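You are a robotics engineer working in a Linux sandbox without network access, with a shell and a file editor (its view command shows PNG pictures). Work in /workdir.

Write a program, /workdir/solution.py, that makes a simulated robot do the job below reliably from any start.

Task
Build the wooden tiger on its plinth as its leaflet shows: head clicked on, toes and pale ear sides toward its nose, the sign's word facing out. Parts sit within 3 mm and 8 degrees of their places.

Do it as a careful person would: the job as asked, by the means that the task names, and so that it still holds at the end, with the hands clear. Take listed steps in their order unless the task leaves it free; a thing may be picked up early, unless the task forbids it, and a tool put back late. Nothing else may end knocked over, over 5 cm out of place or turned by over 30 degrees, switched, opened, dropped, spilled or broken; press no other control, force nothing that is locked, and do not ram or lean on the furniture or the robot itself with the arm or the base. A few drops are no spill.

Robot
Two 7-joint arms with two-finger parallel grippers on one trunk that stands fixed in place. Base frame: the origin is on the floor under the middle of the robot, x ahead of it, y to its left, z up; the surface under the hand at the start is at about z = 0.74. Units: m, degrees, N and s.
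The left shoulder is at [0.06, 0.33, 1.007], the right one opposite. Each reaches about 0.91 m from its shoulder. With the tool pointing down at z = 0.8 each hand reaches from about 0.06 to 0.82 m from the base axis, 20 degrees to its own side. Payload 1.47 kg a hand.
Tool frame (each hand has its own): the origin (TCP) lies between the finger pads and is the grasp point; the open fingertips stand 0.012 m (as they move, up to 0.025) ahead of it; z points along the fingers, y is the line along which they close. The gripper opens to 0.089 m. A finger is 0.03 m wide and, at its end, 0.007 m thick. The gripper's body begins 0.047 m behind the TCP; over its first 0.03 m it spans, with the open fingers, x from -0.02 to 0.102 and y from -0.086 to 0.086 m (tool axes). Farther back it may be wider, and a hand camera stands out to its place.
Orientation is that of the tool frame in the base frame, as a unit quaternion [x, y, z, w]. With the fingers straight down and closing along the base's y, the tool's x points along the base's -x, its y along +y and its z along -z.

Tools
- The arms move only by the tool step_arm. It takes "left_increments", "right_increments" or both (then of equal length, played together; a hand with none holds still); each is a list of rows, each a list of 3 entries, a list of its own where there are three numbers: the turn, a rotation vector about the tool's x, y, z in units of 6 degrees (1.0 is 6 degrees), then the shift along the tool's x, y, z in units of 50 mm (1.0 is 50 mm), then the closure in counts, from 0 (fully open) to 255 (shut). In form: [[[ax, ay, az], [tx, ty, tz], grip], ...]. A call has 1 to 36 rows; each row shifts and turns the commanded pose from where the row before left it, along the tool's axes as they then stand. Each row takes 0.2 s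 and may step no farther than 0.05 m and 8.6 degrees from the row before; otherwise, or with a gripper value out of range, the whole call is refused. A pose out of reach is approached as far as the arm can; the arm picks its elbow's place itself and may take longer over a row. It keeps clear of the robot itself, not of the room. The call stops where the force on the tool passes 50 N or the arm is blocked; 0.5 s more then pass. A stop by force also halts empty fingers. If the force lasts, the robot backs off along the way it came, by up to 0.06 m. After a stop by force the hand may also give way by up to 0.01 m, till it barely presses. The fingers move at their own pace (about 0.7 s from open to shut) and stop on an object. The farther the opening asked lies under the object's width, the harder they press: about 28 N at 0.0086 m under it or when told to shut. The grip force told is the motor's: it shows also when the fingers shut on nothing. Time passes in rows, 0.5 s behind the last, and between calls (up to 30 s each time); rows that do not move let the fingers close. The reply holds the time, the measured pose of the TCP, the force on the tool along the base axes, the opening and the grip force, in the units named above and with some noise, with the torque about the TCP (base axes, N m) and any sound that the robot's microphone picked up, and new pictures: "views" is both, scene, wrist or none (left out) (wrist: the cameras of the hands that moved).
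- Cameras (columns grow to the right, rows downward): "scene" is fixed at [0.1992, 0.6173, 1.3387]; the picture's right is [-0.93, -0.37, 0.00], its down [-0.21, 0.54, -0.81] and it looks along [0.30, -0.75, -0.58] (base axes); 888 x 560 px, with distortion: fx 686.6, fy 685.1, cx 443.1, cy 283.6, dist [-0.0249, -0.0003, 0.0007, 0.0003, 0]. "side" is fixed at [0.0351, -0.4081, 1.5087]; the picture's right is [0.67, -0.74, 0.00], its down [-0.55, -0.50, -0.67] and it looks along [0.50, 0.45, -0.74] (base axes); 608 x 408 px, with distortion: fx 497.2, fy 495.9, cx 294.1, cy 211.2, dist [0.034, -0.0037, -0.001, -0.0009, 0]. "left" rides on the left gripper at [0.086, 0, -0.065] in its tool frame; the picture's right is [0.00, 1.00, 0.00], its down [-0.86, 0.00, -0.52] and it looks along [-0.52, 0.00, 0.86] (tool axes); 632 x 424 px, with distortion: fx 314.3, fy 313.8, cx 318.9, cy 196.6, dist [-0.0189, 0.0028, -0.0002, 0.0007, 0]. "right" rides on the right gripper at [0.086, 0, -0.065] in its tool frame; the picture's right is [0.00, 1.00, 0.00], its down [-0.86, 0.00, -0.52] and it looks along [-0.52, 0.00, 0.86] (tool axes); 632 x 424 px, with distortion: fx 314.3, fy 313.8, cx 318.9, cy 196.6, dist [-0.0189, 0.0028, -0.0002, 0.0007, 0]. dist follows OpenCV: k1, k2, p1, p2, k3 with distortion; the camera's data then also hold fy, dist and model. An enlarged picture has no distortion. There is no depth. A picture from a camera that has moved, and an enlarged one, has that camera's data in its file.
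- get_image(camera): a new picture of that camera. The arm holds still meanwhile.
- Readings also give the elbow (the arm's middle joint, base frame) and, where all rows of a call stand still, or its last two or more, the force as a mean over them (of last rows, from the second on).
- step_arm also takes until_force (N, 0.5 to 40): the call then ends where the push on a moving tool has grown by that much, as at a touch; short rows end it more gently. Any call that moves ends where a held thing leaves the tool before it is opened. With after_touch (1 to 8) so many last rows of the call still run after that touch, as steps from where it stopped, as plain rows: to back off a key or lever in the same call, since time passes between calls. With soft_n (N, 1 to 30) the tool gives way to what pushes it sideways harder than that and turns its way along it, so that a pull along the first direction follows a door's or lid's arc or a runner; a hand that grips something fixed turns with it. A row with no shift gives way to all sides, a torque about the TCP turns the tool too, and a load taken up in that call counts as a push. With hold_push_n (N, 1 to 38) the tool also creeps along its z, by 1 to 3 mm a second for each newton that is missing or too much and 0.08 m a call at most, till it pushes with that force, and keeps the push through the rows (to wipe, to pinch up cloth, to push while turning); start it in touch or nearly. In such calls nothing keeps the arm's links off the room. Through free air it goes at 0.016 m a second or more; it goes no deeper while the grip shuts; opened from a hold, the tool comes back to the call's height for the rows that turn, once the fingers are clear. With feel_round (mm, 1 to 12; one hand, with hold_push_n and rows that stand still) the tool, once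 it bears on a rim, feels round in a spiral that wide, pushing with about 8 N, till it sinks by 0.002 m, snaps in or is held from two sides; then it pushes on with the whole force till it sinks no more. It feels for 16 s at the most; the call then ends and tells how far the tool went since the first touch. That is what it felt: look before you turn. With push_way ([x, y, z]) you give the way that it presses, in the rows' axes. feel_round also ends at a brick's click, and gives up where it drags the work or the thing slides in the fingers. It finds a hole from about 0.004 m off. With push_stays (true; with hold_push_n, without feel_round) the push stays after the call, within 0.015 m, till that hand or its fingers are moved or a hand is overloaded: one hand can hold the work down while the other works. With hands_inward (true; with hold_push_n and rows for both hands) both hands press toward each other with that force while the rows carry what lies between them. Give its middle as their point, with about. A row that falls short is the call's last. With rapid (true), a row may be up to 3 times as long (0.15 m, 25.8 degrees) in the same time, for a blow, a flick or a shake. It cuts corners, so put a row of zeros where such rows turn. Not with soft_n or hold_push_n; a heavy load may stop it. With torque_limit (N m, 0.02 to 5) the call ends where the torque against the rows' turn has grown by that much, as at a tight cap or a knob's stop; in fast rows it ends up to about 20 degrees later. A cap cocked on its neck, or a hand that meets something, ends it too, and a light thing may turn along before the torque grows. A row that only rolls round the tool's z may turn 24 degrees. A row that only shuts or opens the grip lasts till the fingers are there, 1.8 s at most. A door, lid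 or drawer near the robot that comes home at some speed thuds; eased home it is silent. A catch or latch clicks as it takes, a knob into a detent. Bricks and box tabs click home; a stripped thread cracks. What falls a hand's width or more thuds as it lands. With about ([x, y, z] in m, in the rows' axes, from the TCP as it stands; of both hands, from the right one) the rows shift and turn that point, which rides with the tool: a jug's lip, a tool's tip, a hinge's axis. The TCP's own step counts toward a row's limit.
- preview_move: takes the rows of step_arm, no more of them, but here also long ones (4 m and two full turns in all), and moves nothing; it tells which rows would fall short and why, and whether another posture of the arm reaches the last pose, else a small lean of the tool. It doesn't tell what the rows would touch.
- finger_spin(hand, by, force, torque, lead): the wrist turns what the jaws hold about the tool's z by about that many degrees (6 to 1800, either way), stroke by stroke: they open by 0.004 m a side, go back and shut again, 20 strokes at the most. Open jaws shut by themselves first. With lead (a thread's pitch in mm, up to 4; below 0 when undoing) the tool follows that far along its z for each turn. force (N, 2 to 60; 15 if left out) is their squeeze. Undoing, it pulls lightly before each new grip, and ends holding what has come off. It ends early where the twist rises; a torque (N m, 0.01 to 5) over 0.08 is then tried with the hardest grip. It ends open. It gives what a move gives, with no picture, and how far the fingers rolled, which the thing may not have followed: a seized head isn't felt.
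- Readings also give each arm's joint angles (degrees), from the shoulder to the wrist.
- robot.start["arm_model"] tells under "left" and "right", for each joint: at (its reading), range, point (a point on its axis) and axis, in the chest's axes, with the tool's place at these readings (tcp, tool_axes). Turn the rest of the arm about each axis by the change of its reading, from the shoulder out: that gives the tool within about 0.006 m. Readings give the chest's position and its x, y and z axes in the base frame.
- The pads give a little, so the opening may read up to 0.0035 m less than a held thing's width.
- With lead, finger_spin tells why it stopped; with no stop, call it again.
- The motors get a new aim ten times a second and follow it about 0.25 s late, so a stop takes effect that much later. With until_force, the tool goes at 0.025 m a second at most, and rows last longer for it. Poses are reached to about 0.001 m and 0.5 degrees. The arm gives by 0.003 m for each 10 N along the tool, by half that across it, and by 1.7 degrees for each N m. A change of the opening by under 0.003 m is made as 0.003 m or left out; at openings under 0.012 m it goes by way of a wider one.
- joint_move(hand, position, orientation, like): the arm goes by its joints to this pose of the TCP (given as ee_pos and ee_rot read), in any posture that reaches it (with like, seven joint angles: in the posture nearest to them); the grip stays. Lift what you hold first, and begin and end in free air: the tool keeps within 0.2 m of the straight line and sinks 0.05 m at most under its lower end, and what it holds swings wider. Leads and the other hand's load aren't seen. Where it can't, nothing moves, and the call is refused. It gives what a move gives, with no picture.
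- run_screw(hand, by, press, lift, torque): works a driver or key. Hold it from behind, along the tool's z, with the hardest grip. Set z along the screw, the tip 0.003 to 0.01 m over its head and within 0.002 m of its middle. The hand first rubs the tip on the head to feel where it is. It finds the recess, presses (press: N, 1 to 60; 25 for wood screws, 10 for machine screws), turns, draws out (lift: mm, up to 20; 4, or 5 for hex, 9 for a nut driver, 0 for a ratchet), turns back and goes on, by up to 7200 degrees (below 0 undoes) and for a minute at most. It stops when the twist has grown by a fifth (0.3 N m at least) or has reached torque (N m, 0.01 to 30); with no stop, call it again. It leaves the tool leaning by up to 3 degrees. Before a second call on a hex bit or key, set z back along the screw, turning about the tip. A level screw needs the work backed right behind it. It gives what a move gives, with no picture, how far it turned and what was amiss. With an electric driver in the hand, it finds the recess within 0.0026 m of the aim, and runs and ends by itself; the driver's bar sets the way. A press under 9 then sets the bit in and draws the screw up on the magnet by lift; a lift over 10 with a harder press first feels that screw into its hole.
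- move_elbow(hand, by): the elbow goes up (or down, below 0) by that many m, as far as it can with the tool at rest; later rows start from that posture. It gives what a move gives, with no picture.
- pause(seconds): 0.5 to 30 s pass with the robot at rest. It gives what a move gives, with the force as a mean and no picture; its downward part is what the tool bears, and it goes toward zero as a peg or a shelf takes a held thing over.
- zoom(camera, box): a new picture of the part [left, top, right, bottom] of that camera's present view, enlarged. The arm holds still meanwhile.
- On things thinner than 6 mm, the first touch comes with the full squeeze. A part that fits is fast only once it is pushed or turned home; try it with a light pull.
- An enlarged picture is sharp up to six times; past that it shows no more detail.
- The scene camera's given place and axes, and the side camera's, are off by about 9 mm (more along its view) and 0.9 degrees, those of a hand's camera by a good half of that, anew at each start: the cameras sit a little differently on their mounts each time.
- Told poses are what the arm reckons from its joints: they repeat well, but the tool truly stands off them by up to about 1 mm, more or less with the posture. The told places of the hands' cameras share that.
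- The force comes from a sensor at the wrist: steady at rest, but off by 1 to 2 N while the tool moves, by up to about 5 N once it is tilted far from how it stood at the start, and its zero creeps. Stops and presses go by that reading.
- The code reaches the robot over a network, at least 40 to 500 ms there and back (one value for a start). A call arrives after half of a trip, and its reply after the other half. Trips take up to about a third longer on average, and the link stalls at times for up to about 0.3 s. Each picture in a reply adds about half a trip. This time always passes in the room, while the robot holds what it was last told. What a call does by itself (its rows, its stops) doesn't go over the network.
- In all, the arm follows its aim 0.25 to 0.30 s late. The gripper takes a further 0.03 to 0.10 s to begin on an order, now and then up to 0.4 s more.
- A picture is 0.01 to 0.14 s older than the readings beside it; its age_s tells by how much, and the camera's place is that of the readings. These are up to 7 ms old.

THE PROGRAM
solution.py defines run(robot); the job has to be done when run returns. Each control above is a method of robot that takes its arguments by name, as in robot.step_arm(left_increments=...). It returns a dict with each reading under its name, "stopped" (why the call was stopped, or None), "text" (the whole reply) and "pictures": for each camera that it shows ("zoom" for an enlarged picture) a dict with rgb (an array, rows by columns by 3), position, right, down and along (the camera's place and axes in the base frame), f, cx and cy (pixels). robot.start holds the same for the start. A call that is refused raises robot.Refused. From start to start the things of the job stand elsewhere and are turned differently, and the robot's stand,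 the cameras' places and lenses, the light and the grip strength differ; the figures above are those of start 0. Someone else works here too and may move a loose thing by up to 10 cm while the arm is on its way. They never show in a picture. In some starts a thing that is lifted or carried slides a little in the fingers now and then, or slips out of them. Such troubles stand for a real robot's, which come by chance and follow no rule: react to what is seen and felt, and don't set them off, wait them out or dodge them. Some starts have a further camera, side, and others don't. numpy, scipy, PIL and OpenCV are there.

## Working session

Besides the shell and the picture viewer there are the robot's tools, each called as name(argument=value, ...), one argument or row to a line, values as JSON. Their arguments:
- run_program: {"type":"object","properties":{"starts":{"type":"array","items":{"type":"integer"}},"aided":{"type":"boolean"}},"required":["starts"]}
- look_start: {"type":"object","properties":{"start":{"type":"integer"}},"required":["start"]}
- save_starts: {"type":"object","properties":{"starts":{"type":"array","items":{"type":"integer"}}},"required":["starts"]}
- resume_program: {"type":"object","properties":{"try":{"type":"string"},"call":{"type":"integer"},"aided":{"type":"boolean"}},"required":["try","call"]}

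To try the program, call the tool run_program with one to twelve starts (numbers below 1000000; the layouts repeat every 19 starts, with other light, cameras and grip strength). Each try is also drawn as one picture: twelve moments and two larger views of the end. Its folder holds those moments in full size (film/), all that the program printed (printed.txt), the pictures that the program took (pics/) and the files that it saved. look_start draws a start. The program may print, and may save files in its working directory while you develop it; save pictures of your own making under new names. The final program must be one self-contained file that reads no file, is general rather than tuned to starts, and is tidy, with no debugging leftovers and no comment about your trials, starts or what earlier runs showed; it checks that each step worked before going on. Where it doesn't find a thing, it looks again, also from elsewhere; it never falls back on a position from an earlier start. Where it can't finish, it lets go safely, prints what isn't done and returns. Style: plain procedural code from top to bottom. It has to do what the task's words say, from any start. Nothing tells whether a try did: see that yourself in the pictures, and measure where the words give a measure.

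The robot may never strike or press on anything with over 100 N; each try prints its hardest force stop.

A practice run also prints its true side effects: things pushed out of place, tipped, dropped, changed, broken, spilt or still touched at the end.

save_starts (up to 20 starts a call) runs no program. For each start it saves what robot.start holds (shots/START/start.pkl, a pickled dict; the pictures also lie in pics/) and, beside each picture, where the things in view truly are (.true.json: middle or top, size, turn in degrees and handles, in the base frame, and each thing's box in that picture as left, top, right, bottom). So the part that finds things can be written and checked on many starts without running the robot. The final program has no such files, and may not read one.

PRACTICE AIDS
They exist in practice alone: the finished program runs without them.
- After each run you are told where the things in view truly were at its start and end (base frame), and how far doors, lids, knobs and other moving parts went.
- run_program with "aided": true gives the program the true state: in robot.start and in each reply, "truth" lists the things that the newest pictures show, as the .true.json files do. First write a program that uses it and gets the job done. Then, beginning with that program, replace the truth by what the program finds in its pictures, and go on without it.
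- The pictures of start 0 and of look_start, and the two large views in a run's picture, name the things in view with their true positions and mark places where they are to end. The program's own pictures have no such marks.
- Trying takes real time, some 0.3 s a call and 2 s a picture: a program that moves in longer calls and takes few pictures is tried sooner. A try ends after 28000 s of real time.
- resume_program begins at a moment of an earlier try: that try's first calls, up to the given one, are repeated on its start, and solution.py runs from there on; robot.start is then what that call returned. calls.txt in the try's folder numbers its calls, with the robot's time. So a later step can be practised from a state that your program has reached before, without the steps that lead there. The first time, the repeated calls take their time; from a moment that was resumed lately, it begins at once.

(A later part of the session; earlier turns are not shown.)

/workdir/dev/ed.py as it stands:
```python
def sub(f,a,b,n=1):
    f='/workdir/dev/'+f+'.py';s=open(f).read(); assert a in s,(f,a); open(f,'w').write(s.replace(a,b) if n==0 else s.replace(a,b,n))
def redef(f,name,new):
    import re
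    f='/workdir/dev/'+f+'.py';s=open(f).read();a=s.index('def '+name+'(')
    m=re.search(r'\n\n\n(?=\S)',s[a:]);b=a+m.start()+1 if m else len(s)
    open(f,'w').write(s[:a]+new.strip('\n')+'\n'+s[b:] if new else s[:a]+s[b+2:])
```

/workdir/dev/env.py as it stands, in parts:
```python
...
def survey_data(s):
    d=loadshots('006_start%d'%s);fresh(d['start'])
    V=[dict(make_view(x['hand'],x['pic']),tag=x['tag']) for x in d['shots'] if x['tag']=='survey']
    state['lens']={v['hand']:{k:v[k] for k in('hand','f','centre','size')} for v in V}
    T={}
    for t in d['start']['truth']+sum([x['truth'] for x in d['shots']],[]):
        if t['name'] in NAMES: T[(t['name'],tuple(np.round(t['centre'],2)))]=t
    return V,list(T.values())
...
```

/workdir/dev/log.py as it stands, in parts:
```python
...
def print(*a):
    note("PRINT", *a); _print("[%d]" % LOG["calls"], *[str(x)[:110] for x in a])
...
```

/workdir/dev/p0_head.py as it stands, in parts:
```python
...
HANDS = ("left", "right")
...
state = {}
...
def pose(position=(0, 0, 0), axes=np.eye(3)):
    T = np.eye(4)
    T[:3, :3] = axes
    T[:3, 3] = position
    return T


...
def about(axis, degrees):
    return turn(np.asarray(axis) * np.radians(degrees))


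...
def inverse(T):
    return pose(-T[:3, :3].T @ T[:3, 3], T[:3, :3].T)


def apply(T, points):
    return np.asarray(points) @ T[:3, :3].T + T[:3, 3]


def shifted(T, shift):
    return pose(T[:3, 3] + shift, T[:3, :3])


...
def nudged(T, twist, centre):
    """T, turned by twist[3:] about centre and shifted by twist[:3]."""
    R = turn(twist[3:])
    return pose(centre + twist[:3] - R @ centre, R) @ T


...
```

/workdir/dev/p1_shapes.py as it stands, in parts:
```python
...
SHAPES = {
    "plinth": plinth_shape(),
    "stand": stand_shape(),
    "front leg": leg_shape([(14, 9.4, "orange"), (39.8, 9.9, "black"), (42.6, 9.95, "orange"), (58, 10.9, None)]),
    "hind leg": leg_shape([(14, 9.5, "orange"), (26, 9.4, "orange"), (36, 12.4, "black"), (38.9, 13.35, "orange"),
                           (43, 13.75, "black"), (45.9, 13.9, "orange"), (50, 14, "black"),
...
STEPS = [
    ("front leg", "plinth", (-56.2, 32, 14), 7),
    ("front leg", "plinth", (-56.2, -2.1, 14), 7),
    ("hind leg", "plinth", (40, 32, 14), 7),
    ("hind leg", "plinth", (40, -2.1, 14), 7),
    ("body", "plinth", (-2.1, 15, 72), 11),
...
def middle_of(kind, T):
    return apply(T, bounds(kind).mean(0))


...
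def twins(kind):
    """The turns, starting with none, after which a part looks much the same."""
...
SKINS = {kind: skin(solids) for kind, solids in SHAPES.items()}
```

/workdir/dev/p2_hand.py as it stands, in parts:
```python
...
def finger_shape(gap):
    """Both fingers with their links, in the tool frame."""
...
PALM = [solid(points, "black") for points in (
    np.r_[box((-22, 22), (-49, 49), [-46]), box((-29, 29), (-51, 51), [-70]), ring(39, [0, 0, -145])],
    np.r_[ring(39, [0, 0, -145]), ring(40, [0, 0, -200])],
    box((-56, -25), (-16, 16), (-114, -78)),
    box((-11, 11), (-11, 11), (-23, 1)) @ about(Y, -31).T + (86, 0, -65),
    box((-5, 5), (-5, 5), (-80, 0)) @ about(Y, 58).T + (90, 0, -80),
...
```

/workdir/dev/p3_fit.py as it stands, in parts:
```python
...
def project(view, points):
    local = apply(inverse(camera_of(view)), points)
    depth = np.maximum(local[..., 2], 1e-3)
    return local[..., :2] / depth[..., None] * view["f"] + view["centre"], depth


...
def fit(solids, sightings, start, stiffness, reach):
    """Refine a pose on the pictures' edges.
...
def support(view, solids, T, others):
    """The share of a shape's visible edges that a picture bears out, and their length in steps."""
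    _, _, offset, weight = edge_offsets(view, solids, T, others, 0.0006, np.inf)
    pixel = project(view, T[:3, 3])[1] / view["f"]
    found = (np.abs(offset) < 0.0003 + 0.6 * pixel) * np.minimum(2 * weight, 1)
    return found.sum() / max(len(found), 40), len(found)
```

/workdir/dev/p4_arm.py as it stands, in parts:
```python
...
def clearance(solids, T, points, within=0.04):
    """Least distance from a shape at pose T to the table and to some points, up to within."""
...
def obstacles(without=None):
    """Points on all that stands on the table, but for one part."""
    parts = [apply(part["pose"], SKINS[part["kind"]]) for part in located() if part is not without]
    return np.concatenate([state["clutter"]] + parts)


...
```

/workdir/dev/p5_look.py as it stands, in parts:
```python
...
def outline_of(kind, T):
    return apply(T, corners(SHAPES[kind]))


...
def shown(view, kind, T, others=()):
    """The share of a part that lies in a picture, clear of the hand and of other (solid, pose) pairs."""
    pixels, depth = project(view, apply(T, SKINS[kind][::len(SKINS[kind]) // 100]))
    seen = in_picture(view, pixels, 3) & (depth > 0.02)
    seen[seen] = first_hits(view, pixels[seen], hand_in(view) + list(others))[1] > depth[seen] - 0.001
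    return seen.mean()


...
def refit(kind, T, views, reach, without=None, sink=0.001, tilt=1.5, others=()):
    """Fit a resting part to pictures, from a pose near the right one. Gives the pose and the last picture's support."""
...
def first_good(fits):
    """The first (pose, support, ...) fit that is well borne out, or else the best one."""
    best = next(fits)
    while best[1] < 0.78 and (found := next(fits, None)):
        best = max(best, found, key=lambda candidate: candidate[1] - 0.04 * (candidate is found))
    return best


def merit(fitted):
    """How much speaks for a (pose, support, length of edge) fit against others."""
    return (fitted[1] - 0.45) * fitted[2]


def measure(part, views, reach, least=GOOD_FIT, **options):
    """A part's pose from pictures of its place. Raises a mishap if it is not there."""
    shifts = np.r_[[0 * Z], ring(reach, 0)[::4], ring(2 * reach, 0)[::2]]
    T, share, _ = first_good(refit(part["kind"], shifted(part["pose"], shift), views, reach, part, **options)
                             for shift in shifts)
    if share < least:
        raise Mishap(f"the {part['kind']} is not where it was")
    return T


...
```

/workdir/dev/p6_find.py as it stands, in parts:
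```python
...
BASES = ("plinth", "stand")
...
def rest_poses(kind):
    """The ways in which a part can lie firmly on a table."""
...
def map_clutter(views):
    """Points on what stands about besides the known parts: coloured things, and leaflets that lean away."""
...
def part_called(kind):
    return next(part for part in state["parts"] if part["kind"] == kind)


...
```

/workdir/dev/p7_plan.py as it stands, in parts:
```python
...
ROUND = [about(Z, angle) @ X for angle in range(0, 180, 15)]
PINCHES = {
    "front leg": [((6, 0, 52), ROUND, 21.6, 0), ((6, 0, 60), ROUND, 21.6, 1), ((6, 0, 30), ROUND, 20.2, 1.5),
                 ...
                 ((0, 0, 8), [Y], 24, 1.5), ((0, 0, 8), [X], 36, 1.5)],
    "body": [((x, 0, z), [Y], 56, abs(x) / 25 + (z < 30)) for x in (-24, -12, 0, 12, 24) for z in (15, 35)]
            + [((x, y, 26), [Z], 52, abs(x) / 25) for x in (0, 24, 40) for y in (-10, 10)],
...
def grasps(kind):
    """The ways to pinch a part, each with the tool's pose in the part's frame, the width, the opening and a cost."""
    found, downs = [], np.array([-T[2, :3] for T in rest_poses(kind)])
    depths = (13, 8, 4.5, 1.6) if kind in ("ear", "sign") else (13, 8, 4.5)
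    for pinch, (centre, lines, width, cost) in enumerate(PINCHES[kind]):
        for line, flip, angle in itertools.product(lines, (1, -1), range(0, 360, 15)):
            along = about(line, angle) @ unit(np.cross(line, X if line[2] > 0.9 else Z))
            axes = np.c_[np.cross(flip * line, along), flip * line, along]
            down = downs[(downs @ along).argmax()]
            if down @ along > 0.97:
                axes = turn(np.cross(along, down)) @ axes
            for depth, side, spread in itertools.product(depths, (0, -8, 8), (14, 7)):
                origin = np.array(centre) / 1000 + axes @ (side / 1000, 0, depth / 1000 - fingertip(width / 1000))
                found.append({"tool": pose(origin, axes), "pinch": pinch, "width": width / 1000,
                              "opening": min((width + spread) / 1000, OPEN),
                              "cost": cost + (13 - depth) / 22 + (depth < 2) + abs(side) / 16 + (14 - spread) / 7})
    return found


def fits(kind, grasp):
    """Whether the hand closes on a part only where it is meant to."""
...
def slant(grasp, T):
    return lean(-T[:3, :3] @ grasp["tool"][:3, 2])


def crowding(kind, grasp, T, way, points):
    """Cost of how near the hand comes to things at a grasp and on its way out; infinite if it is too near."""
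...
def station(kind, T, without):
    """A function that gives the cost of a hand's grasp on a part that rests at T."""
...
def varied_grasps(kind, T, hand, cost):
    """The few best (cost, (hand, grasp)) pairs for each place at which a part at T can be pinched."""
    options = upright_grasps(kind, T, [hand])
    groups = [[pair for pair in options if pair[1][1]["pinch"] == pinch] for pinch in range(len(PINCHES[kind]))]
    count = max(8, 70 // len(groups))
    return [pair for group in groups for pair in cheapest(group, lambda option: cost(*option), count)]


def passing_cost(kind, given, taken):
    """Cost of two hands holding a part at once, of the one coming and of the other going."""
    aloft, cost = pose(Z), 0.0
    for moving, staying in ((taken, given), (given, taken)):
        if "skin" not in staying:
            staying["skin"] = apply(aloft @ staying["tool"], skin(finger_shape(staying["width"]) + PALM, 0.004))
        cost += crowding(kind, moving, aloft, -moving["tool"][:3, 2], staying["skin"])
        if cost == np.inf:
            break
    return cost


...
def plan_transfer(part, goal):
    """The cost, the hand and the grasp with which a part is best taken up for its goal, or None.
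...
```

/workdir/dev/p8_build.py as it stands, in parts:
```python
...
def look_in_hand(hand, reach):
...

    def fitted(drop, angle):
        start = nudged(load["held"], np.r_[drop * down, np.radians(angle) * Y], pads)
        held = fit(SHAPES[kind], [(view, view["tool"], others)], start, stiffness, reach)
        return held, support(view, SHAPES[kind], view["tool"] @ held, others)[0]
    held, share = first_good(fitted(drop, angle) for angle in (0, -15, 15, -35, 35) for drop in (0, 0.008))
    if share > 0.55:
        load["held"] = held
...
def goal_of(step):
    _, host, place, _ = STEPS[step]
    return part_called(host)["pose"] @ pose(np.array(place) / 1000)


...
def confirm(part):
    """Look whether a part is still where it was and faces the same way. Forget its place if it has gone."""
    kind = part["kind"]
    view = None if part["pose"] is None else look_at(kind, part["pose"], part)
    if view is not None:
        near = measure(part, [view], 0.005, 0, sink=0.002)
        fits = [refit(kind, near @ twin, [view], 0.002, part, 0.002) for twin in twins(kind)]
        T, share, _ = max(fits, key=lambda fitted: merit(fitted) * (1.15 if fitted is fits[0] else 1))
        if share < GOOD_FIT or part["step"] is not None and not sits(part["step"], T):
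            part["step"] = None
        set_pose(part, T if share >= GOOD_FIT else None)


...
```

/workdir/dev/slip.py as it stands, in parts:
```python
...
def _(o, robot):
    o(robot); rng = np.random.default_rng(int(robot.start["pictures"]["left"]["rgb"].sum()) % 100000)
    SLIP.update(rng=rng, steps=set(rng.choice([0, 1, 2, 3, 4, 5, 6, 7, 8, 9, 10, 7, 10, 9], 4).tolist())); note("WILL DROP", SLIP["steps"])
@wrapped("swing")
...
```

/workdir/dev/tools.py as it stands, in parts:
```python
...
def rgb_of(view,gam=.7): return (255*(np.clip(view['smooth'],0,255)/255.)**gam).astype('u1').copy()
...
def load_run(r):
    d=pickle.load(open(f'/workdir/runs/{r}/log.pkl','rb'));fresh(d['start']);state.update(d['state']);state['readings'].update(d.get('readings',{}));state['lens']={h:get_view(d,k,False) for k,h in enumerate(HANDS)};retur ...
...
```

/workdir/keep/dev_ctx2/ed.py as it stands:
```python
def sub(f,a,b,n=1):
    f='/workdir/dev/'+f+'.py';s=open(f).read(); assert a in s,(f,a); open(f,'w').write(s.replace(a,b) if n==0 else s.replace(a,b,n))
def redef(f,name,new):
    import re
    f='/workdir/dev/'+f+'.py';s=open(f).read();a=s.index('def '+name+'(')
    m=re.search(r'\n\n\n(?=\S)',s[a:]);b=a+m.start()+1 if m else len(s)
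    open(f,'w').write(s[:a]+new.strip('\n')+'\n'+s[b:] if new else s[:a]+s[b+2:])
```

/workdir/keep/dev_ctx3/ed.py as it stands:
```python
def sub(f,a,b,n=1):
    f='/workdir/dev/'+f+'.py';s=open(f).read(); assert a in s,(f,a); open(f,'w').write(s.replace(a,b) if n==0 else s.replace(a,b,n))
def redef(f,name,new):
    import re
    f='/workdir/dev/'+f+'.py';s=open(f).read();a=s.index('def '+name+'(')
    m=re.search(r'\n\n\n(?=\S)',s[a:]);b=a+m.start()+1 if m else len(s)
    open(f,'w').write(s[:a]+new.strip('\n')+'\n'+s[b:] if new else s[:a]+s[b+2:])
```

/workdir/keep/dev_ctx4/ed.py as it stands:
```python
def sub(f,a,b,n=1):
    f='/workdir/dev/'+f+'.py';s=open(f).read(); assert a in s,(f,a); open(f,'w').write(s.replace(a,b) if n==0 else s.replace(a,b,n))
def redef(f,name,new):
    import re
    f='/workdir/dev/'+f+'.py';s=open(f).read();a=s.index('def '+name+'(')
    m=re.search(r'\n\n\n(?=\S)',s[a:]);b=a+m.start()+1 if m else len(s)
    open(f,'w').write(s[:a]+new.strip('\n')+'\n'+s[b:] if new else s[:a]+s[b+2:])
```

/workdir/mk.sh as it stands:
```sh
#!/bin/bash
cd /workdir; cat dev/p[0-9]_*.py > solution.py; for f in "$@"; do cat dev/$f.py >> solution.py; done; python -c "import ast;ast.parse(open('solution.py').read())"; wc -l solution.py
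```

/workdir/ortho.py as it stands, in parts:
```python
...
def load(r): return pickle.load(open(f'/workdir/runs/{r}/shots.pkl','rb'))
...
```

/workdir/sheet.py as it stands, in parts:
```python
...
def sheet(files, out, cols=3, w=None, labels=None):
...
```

View /workdir/pics/a.png

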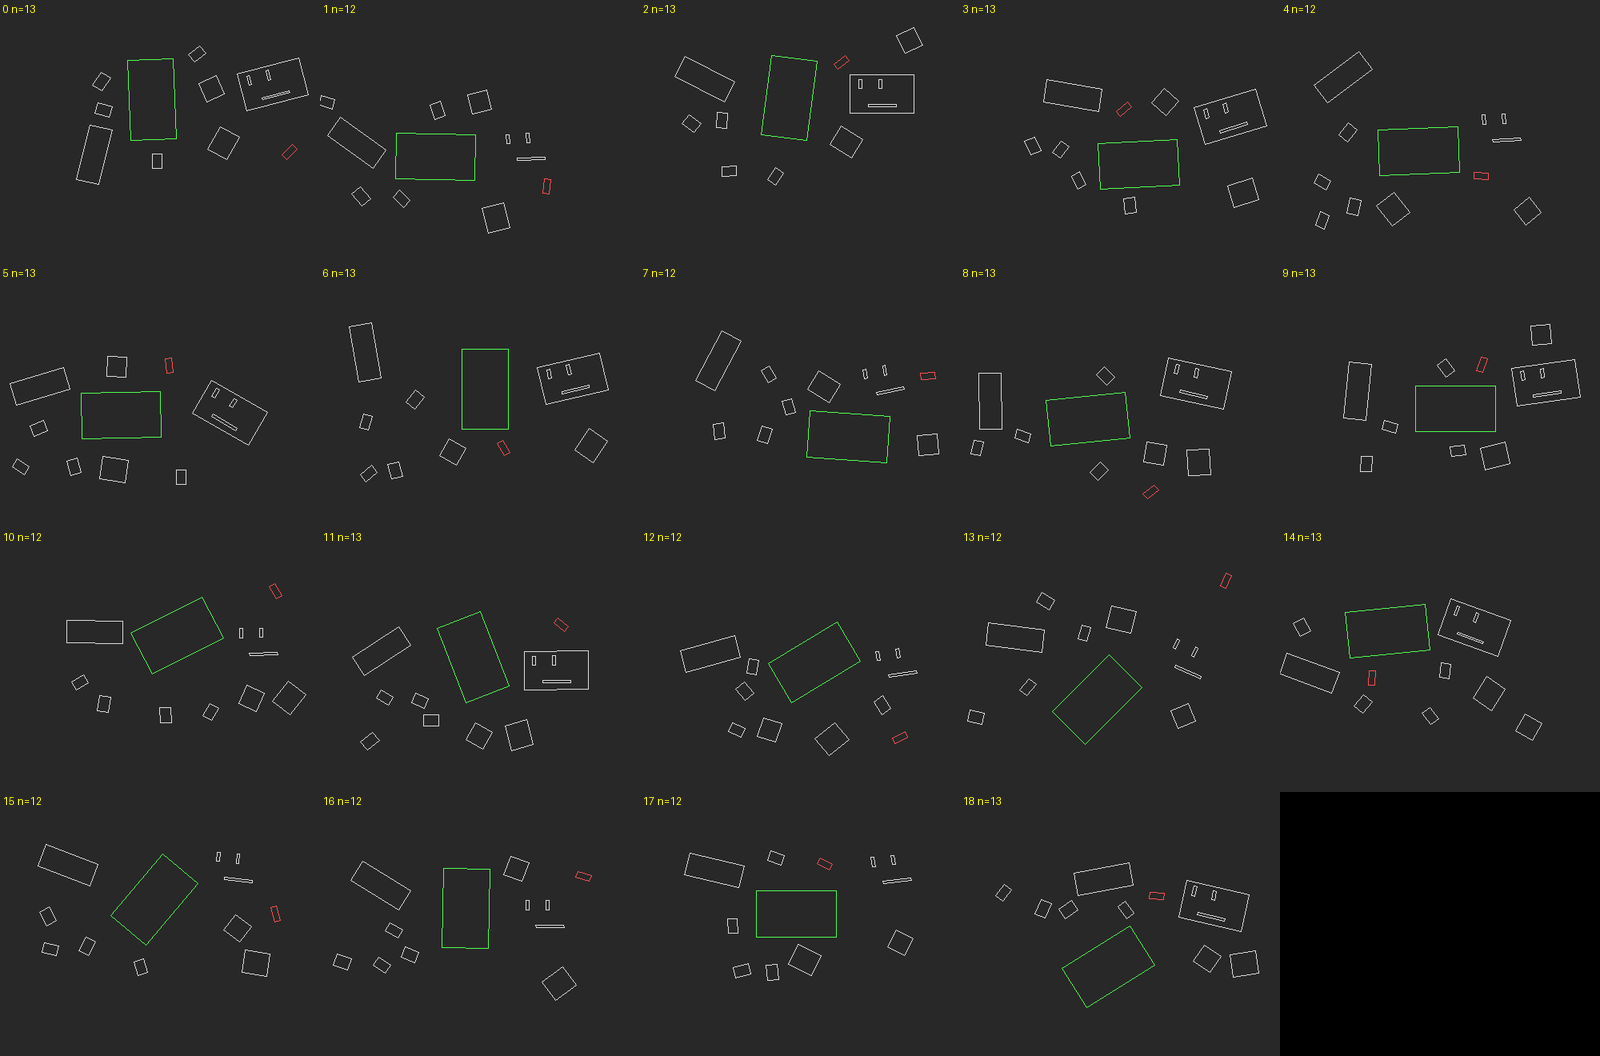

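```bash
cd /workdir; export OMP_NUM_THREADS=1; ls /tmp/found* | head -3; cat > /tmp/tl.py <<'EOF'
exec(open('/workdir/dev/env.py').read())
res=pickle.load(open('/workdir/keep/surv.pkl','rb'))
ims=[];lab=[];OUT={}
for s in (7,9,4,2):
    V,T=survey_data(s);state['camera']=res[s]['camera'];state['table']=res[s]['table']
    state['parts']=[dict(kind=p['kind'],pose=p['pose'],step=None) for p in res[s]['parts']]
    old=pickle.load(open('/tmp/found%d.pkl'%s,'rb'))[0]
    state['parts'].append(dict([p for p in old['parts'] if p['kind']=='tail'][0],step=None))
    p=state['parts'][-1];W=sorted(V,key=lambda v:shown(v,'tail',p['pose'])/project(v,p['pose'][:3,3])[1])[-3:];p['pose']=refit('tail',p['pose'],W,.005,p)[0]
    map_clutter(V)
    OUT[s]=copy.deepcopy({k:v for k,v in state.items() if k!='robot'})
    v=W[-1];im=rgb_of(v);c=project(v,middle_of('tail',p['pose']))[0].astype(int);c=np.clip(c,(120,80),(512,344))
    ims.append(cv2.resize(im[c[1]-80:c[1]+80,c[0]-120:c[0]+120],None,fx=2,fy=2));lab.append(str(s))
    print(s,'gap to others %.1f'%(1e3*cKDTree(obstacles(p)).query(apply(p['pose'],SKINS['tail']))[0].min()),'early',(pl:=plan_transfer(p,None)) and (round(pl[0],1),pl[2]['pinch']))
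    for i,(kind,*_) in enumerate(STEPS[:9]):
        q=[q for q in state['parts'] if q['kind']==kind and q['step'] is None][0];q['pose'],q['step']=goal_of(i),i
    pl=plan_transfer(p,goal_of(9));print('   late',pl and (round(pl[0],1),pl[2]['pinch'],slant(pl[2],p['pose'])))
pickle.dump(OUT,open('/workdir/keep/tight.pkl','wb'))
sheet(ims,'/workdir/pics/a.png',2,480,lab)
EOF
python /tmp/tl.py
```

```text
/tmp/found0.pkl
/tmp/found1.pkl
/tmp/found10.pkl
7 gap to others 2.3 early None
   late None
9 gap to others 28.0 early (np.float64(15.1), 0)
   late (np.float64(10.3), 4, np.float64(24.182946895561575))
4 gap to others 23.1 early (np.float64(14.7), 0)
   late (np.float64(9.1), 1, np.float64(0.863510050058583))
2 gap to others 2.0 early (np.float64(16.1), 0)
   late (np.float64(6.7), 1, np.float64(1.2782568287593608))
```

View /workdir/pics/a.png

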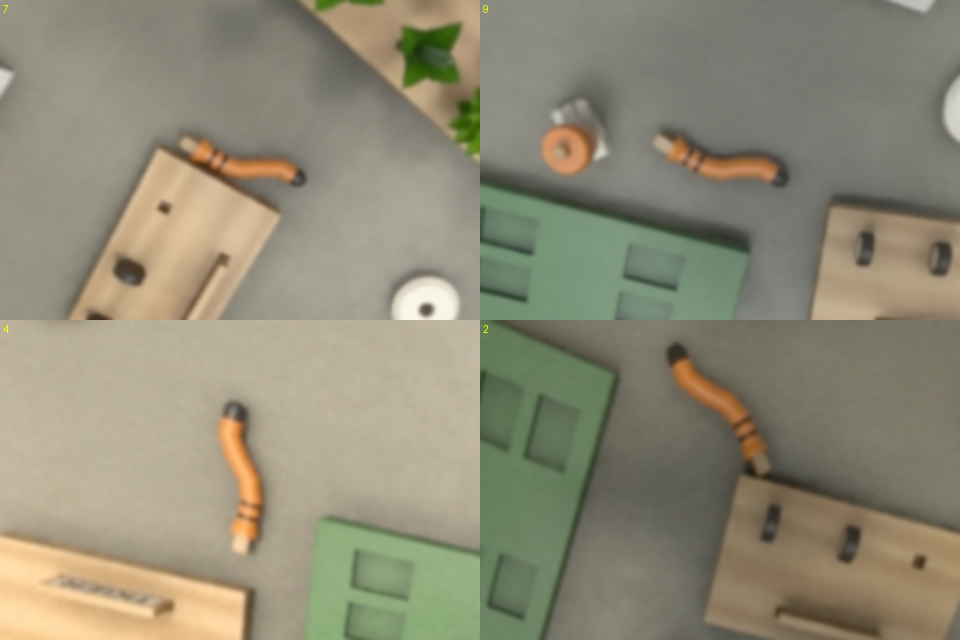

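```bash
cd /workdir; export OMP_NUM_THREADS=1; cat > /tmp/tl2.py <<'EOF'
exec(open('/workdir/dev/env.py').read())
state.update(pickle.load(open('/workdir/keep/tight.pkl','rb'))[7])
p=part_called('tail');T=p['pose'];print(T[2,:3],outline_of('tail',T)[:,2].min()-state['table'])
S=part_called('stand')['pose'];print(apply(inverse(S)@T,np.array([(0,0,0),(0,0,15),(0,0,34),(20,0,67),(20,0,86)])/1e3)*1e3)
T=shifted(T, max(0, state["table"] - outline_of('tail', T)[:, 2].min()) * Z)
pts=obstacles(p);near=pts[np.linalg.norm(pts-T[:3,3],axis=1)<.3];rows=[]
for g in grasps('tail'):
    if slant(g,T)<48 and g['pinch'] in(2,3) and fits('tail',g):
        G=T@g['tool'];rows.append((g['pinch'],slant(g,T),g['cost'],clearance(finger_shape(g['width']),G,np.zeros((0,3)))*1e3,clearance(finger_shape(g['opening']),G,np.r_[near,apply(T,SKINS['tail'])],.01)*1e3,clearance(finger_shape(g['opening']),shifted(G,0*Z),near,.01)*1e3,clearance(PALM,G,near)*1e3,crowding('tail',g,T,Z,near)))
rows=np.array(rows);print(len(rows));print(rows[np.argsort(-np.minimum(rows[:,4],rows[:,6]/3))][:12])
C=state['clutter'];c=C[np.linalg.norm(C[:,:2]-T[:2,3],axis=1)<.12];print(len(c),apply(inverse(S),c)[:10]*1e3)
EOF
python /tmp/tl2.py
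```

```text
[ 0.17  0.98 -0.09] -0.0015923566511978349
[[ 91.04  37.56   8.55]
 [ 90.11  22.66   7.18]
 [ 88.93   3.77   5.43]
 [106.52 -30.57   5.79]
 [105.34 -49.45   4.05]]
188
[[ 3.    1.72  3.39  1.12  0.95  0.95 29.75   inf]
 [ 3.    1.72  3.39  1.12  0.95  0.95 29.75   inf]
 [ 3.    1.72  2.39  1.12 -0.92 -0.92 29.75   inf]
 [ 3.    1.72  2.39  1.12 -0.92 -0.92 29.75   inf]
 [ 3.   13.69  3.39 -1.39 -2.05 -2.05 20.74   inf]
 [ 3.   13.69  3.39 -1.39 -2.05 -2.05 20.74   inf]
 [ 3.    1.72  2.23 -2.37 -2.51 -2.51 29.46   inf]
 [ 3.    1.72  2.23 -2.37 -2.51 -2.51 29.46   inf]
 [ 3.    1.72  3.23 -2.37 -2.55 -2.55 29.46   inf]
 [ 3.    1.72  3.23 -2.37 -2.55 -2.55 29.46   inf]
 [ 3.   26.4   3.39 -2.4  -3.06 -3.06 20.73   inf]
 [ 3.   26.4   3.39 -2.4  -3.06 -3.06 20.73   inf]]
53 [[200.96  -4.67   0.  ]
 [200.96  -4.67  10.  ]
 [200.96  -4.67  20.  ]
 [200.96  -4.67  30.  ]
 [200.96  -4.67  40.  ]
 [200.96  -4.67  50.  ]
 [200.96  -4.67  60.  ]
 [200.96  -4.67  70.  ]
 [200.96  -4.67  80.  ]
 [200.96  -4.67  90.  ]]
```

```bash
cd /workdir/dev; PYTHONPATH=. python - <<'EOF'
from ed import *
s=open('p7_plan.py').read()
a=s.index('PINCHES = {');b=s.index('    "body": [((x, 0, z)')
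new='''LEG_ENDS = [((0, 0, 8), [Y], 24, 1.5), ((0, 0, 8), [X], 36, 1.5), ((6, 0, 64), ROUND, 8, 2), ((6, 0, 34.5), [Z], 69, 3)]
PINCHES = {
    "front leg": [((6, 0, 52), ROUND, 21.6, 0), ((6, 0, 36), ROUND, 20.6, 1.5)] + LEG_ENDS,
    "hind leg": [((6, 0, 49), ROUND, 28, 0), ((6, 0, 39), ROUND, 28, 1.5)] + LEG_ENDS,
'''
open('p7_plan.py','w').write(s[:a]+new+s[b:])
sub('p7_plan','depths = (13, 8, 4.5, 1.6) if kind in ("ear", "sign") else (13, 8, 4.5)','depths = (13, 8, 4.5) + {"ear": (1.6,), "sign": (1.6,), "tail": (3,)}.get(kind, ())')
sub('p7_plan','(0, -8, 8), (14, 7)):','(0, -8, 8), (14, 7, 4)):')
sub('p7_plan','+ (14 - spread) / 7})','+ (2 - spread / 7) ** 2})')
EOF
cd /workdir; export OMP_NUM_THREADS=1 OPENBLAS_NUM_THREADS=1; (python dev/t_rest.py 016_start0 front,hind 2 > /tmp/a.txt 2>&1 &  python /tmp/tl.py > /tmp/b.txt 2>&1; wait); cat /tmp/a.txt /tmp/b.txt
```

```text
front leg [-0.   -1.   -0.02] P6.2[p3 s0 15s] P6.1[p3 s0 5s]
front leg [ 0.    1.   -0.02] P6.2[p3 s0 14s] P6.2[p3 s0 7s]
front leg [-1.    0.   -0.02] P5.9[p2 s0 6s] P5.9[p2 s0 10s]
front leg [-0.79 -0.61 -0.11] P11.8[p1 s0 6s] P11.7[p1 s0 6s]
front leg [-0.79  0.61 -0.11] P11.8[p1 s0 13s] P11.7[p1 s0 6s]
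front leg [ 0.96  0.   -0.29] P5.8[p2 s0 5s] P5.9[p2 s0 4s]
front leg [0. 0. 1.] D0.0[p0 s0 1s] D0.1[p0 s0 1s]
hind leg [-0.   -1.    0.04] P6.1[p3 s0 8s] P6.2[p3 s0 4s]
hind leg [0.   1.   0.04] P6.2[p3 s0 13s] P6.2[p3 s0 14s]
hind leg [-1.    0.    0.04] P5.9[p2 s0 12s] P5.9[p2 s0 4s]
hind leg [-0.87 -0.5  -0.05] P11.3[p0 s0 7s] P11.2[p0 s0 6s]
hind leg [-0.87  0.5  -0.05] P11.3[p0 s0 6s] P11.4[p0 s0 7s]
hind leg [ 0.97  0.   -0.26] P5.8[p2 s0 6s] P5.8[p2 s0 4s]
hind leg [0. 0. 1.] D0.0[p0 s0 1s] D0.0[p0 s0 1s]
7 gap to others 2.3 early (np.float64(18.8), 3)
   late (np.float64(18.8), 3, np.float64(1.7212418045487015))
9 gap to others 28.0 early (np.float64(14.8), 0)
   late (np.float64(9.5), 4, np.float64(24.182946895561575))
4 gap to others 23.1 early (np.float64(14.5), 0)
   late (np.float64(8.2), 1, np.float64(0.863510050058583))
2 gap to others 2.0 early (np.float64(15.6), 1)
   late (np.float64(6.1), 1, np.float64(1.2782568287593608))
```

```bash
cd /workdir; export OMP_NUM_THREADS=1; cat > /tmp/sg.py <<'EOF'
exec(open('/workdir/dev/env.py').read())
d=load_run('016_start0');base=copy.deepcopy(state['parts']);state['load']=dict.fromkeys(HANDS);rng=np.random.default_rng(1)
state['parts']=[dict(p,step=None) for p in base if p['kind'] in BASES]
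for i in range(10): state['parts'].append(dict(kind=STEPS[i][0],pose=goal_of(i),step=i))
goal=goal_of(10);kind='sign';at_goal=station(kind,goal,None)
def ds(g): return 'p%d o%s z%s x%s op%.0f'%(g['pinch'],np.round(g['tool'][:3,3]*1e3),np.round(g['tool'][:3,2],1),np.round(g['tool'][:3,0],1),g['opening']*1e3)
tk=varied_grasps(kind,goal,'left',at_goal)
for c,(h,g) in sorted(tk,key=lambda x:x[0])[::3][:12]: print('%.1f'%c,ds(g))
o_m=meeting
def meeting(kind,giver,given,taken):
    r=o_m(kind,giver,given,taken);print('  meet',giver,ds(given),'|',ds(taken),'pc %.1f'%passing_cost(kind,given,taken),r and round(r[0],1));return r
for k in (0,2,4):
    rest=rest_poses(kind)[k];part=dict(kind=kind,pose=pose((.4,-.2,state['table']),about(Z,30))@rest,step=None);state['parts'].append(part)
    print(rest[2,:3]);p=plan_transfer(part,goal);print(p[0],ds(p[2]));state['parts'].pop()
EOF
python /tmp/sg.py
```

```text
2.2 p0 o[ 0. -5. 36.] z[ 0.   0.5 -0.9] x[ 0.  -0.9 -0.5] op84
2.5 p0 o[ 0. -1. 32.] z[ 0.   0.3 -1. ] x[ 0.  -1.  -0.3] op84
2.7 p0 o[ 0. -5. 36.] z[ 0.   0.5 -0.9] x[-0.   0.9  0.5] op84
4.6 p1 o[ 0.  4. 33.] z[ 0.   0.3 -1. ] x[ 0.  -1.  -0.3] op84
4.9 p1 o[ 0. -4. 33.] z[ 0.   0.3 -1. ] x[ 0.  -1.  -0.3] op84
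5.4 p1 o[  0. -12.  31.] z[ 0.   0.3 -1. ] x[ 0.  -1.  -0.3] op84
[-0. -1.  0.]
  meet right p7 o[  0. -23.  17.] z[ 0.  1. -0.] x[1. 0. 0.] op48 | p0 o[ 0. -4. 40.] z[ 0.   0.3 -1. ] x[-0.   1.   0.3] op84 pc 1.5 0.4
  meet right p6 o[-12. -23.  17.] z[ 0.  1. -0.] x[1. 0. 0.] op48 | p0 o[ 0. -4. 40.] z[ 0.   0.3 -1. ] x[-0.   1.   0.3] op84 pc 1.5 0.4
  meet right p7 o[ -8. -23.  17.] z[ 0.  1. -0.] x[1. 0. 0.] op48 | p0 o[ 0. -4. 40.] z[ 0.   0.3 -1. ] x[-0.   1.   0.3] op84 pc 1.5 0.4
  meet right p7 o[  8. -23.  17.] z[ 0.  1. -0.] x[1. 0. 0.] op48 | p0 o[ 0. -4. 40.] z[ 0.   0.3 -1. ] x[-0.   1.   0.3] op84 pc 1.5 0.4
12.056456222542758 p7 o[  0. -23.  17.] z[ 0.  1. -0.] x[1. 0. 0.] op48
[-0.  0. -1.]
14.886403960069332 p4 o[20.  0.  4.] z[0. 0. 1.] x[-1.  0.  0.] op20
[-1.  0.  0.]
  meet left p8 o[ 3. 10. 17.] z[ 0.9 -0.5  0. ] x[-0.5 -0.9  0. ] op48 | p0 o[  0. -10.  35.] z[ 0.   0.3 -1. ] x[ 0.  -1.  -0.3] op84 pc 3.1 0.7
  meet left p8 o[ 3. 10. 17.] z[ 0.9 -0.5  0. ] x[-0.5 -0.9  0. ] op48 | p1 o[  0. -12.  31.] z[ 0.   0.3 -1. ] x[ 0.  -1.  -0.3] op84 pc 2.8 0.7
  meet left p8 o[ 3. 10. 17.] z[ 0.9 -0.5  0. ] x[-0.5 -0.9  0. ] op48 | p1 o[ 0. -4. 30.] z[ 0.   0.3 -1. ] x[ 0.  -1.  -0.3] op77 pc 7.0 0.7
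14.500035554648989 p2 o[-32.   0.  24.] z[ 1.  0. -0.] x[0. 0. 1.] op20
```

```bash
cd /workdir; export OMP_NUM_THREADS=1; cat >> /tmp/sg.py <<'EOF'
rest=rest_poses(kind)[2];T=pose((.4,-.2,state['table']),about(Z,30))@rest
gv=varied_grasps(kind,T,'right',station(kind,T,None))
for c,(h,g) in gv[::4]: print('%.1f'%c,ds(g),min(passing_cost(kind,g,t) for _,(_,t) in tk))
EOF
sed -i 's/^for k in (0,2,4)/for k in ()/; s/^for c,(h,g) in sorted(tk.*$//' /tmp/sg.py; python /tmp/sg.py
```

```text
1.1 p0 o[ 0. -0. 13.] z[0. 0. 1.] x[ 0.  1. -0.] op84 inf
1.6 p0 o[ 0.  8. 13.] z[0. 0. 1.] x[ 0.  1. -0.] op84 inf
1.1 p1 o[ 0. -0. 12.] z[0. 0. 1.] x[ 0.  1. -0.] op84 inf
1.4 p1 o[ 0. -0.  3.] z[0. 0. 1.] x[ 0.  1. -0.] op84 inf
0.9 p2 o[-20.   0.   4.] z[0. 0. 1.] x[-1.  0.  0.] op20 inf
2.0 p2 o[-20.   0.   7.] z[0. 0. 1.] x[-1.  0.  0.] op20 inf
0.9 p3 o[-0.  0.  4.] z[0. 0. 1.] x[-1.  0.  0.] op20 inf
2.0 p3 o[-0.  0.  7.] z[0. 0. 1.] x[-1.  0.  0.] op20 inf
0.9 p4 o[20.  0.  4.] z[0. 0. 1.] x[-1.  0.  0.] op20 inf
2.0 p4 o[20.  0.  7.] z[0. 0. 1.] x[-1.  0.  0.] op20 inf
```

```bash
cd /workdir/dev; PYTHONPATH=. python - <<'EOF'
from ed import *
sub('p7_plan','aloft, cost = pose(Z), 0.0','aloft, cost = pose(2 * Z), 0.0')
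EOF
cd /workdir; export OMP_NUM_THREADS=1 OPENBLAS_NUM_THREADS=1; (python dev/t_rest.py 016_start0 front,ear,tail,head 1 > /tmp/a.txt 2>&1 &  python dev/t_rest.py 016_start0 sign,body 1 > /tmp/b.txt 2>&1; wait); cat /tmp/a.txt /tmp/b.txt
```

```text
front leg [-0.   -1.   -0.02] P6.2[p3 s0 15s]
front leg [ 0.    1.   -0.02] P6.1[p3 s0 6s]
front leg [-1.    0.   -0.02] P5.9[p2 s0 17s]
front leg [-0.79 -0.61 -0.11] P11.8[p1 s0 8s]
front leg [-0.79  0.61 -0.11] P11.8[p1 s0 7s]
front leg [ 0.96  0.   -0.29] P5.9[p2 s0 13s]
front leg [0. 0. 1.] D0.0[p0 s0 1s]
head [0. 0. 1.] D0.1[p0 s0 0s]
head [ 0.  0. -1.] P6.8[p2 s0 10s]
head [-1.  0.  0.] P7.1[p0 s0 8s]
head [-0. -1.  0.] P7.0[p3 s0 5s]
head [0. 1. 0.] P7.0[p4 s0 7s]
head [ 0.79  0.   -0.62] P6.9[p0 s0 14s]
ear [-1.  0. -0.] P8.9[p2 s0 4s]
ear [1. 0. 0.] P8.4[p2 s0 4s]
ear [-0.   -0.95  0.3 ] D4.9[p0 s27 0s]
ear [0.   0.95 0.3 ] D5.3[p0 s27 0s]
ear [0. 0. 1.] D0.2[p0 s0 0s]
tail [ 0.2   0.98 -0.09] P4.9[p0 s0 11s]
tail [ 0.2  -0.98 -0.09] P4.9[p0 s0 6s]
tail [-0.58  0.79  0.18] P5.8[p4 s0 6s]
tail [-0.58 -0.79  0.18] P5.8[p4 s0 7s]
tail [-0.95  0.07  0.32] P5.9[p4 s0 12s]
body [0. 0. 1.] D0.4[p5 s0 0s]
body [0. 1. 0.] P7.8[p15 s15 15s]
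body [-0. -1.  0.] P7.8[p14 s15 27s]
body [-0.25  0.   -0.97] P6.6[p4 s0 28s]
body [1. 0. 0.] P6.8[p15 s0 26s]
body [-1.  0.  0.] P7.8[p1 s0 19s]
body [ 0.89  0.   -0.46] P8.3[p8 s17 17s]
sign [-0. -1.  0.] P12.4[p7 s0 15s]
sign [0. 1. 0.] P11.1[p7 s0 14s]
sign [-0.  0. -1.] P7.6[p3 s0 10s]
sign [0. 0. 1.] D3.5[p0 s14 4s]
sign [-1.  0.  0.] P12.0[p8 s30 15s]
sign [1. 0. 0.] P13.7[p6 s29 27s]
```

```bash
cd /workdir/dev; PYTHONPATH=. python - <<'EOF'
from ed import *
sub('p5_look','''def measure(part,''','''def best_twin(kind, T, fitter):
    """The fit of a part at a pose or, if that is clearly better, of one of its twins."""
    fits = [fitter(T @ twin) for twin in twins(kind)]
    return max(fits, key=lambda fitted: merit(fitted) * (1.15 if fitted is fits[0] else 1))


def measure(part,''')
sub('p8_build','''        fits = [refit(kind, near @ twin, [view], 0.002, part, 0.002) for twin in twins(kind)]
        T, share, _ = max(fits, key=lambda fitted: merit(fitted) * (1.15 if fitted is fits[0] else 1))
''','''        T, share, _ = best_twin(kind, near, lambda start: refit(kind, start, [view], 0.002, part, 0.002))
''')
sub('p8_build','''    def fitted(drop, angle):
        start = nudged(load["held"], np.r_[drop * down, np.radians(angle) * Y], pads)
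        held = fit(SHAPES[kind], [(view, view["tool"], others)], start, stiffness, reach)
        return held, support(view, SHAPES[kind], view["tool"] @ held, others)[0]
    held, share = first_good(fitted(drop, angle) for angle in (0, -15, 15, -35, 35) for drop in (0, 0.008))
''','''    def fitted(start):
        held = fit(SHAPES[kind], [(view, view["tool"], others)], start, stiffness, reach)
        return held, *support(view, SHAPES[kind], view["tool"] @ held, others)
    held, share, _ = first_good(fitted(nudged(load["held"], np.r_[drop * down, np.radians(angle) * Y], pads))
                                for angle in (0, -15, 15, -35, 35) for drop in (0, 0.008))
    if kind == "sign":
        held, share, _ = best_twin(kind, held, fitted)
''')
sub('slip','[0, 1, 2, 3, 4, 5, 6, 7, 8, 9, 10, 7, 10, 9], 4)','[0, 2, 4, 5, 6, 6, 7, 8, 9, 10, 10, 10, 9], 4)')
EOF
cd /workdir; ./mk.sh log slip
```

```text
2242 solution.py
```

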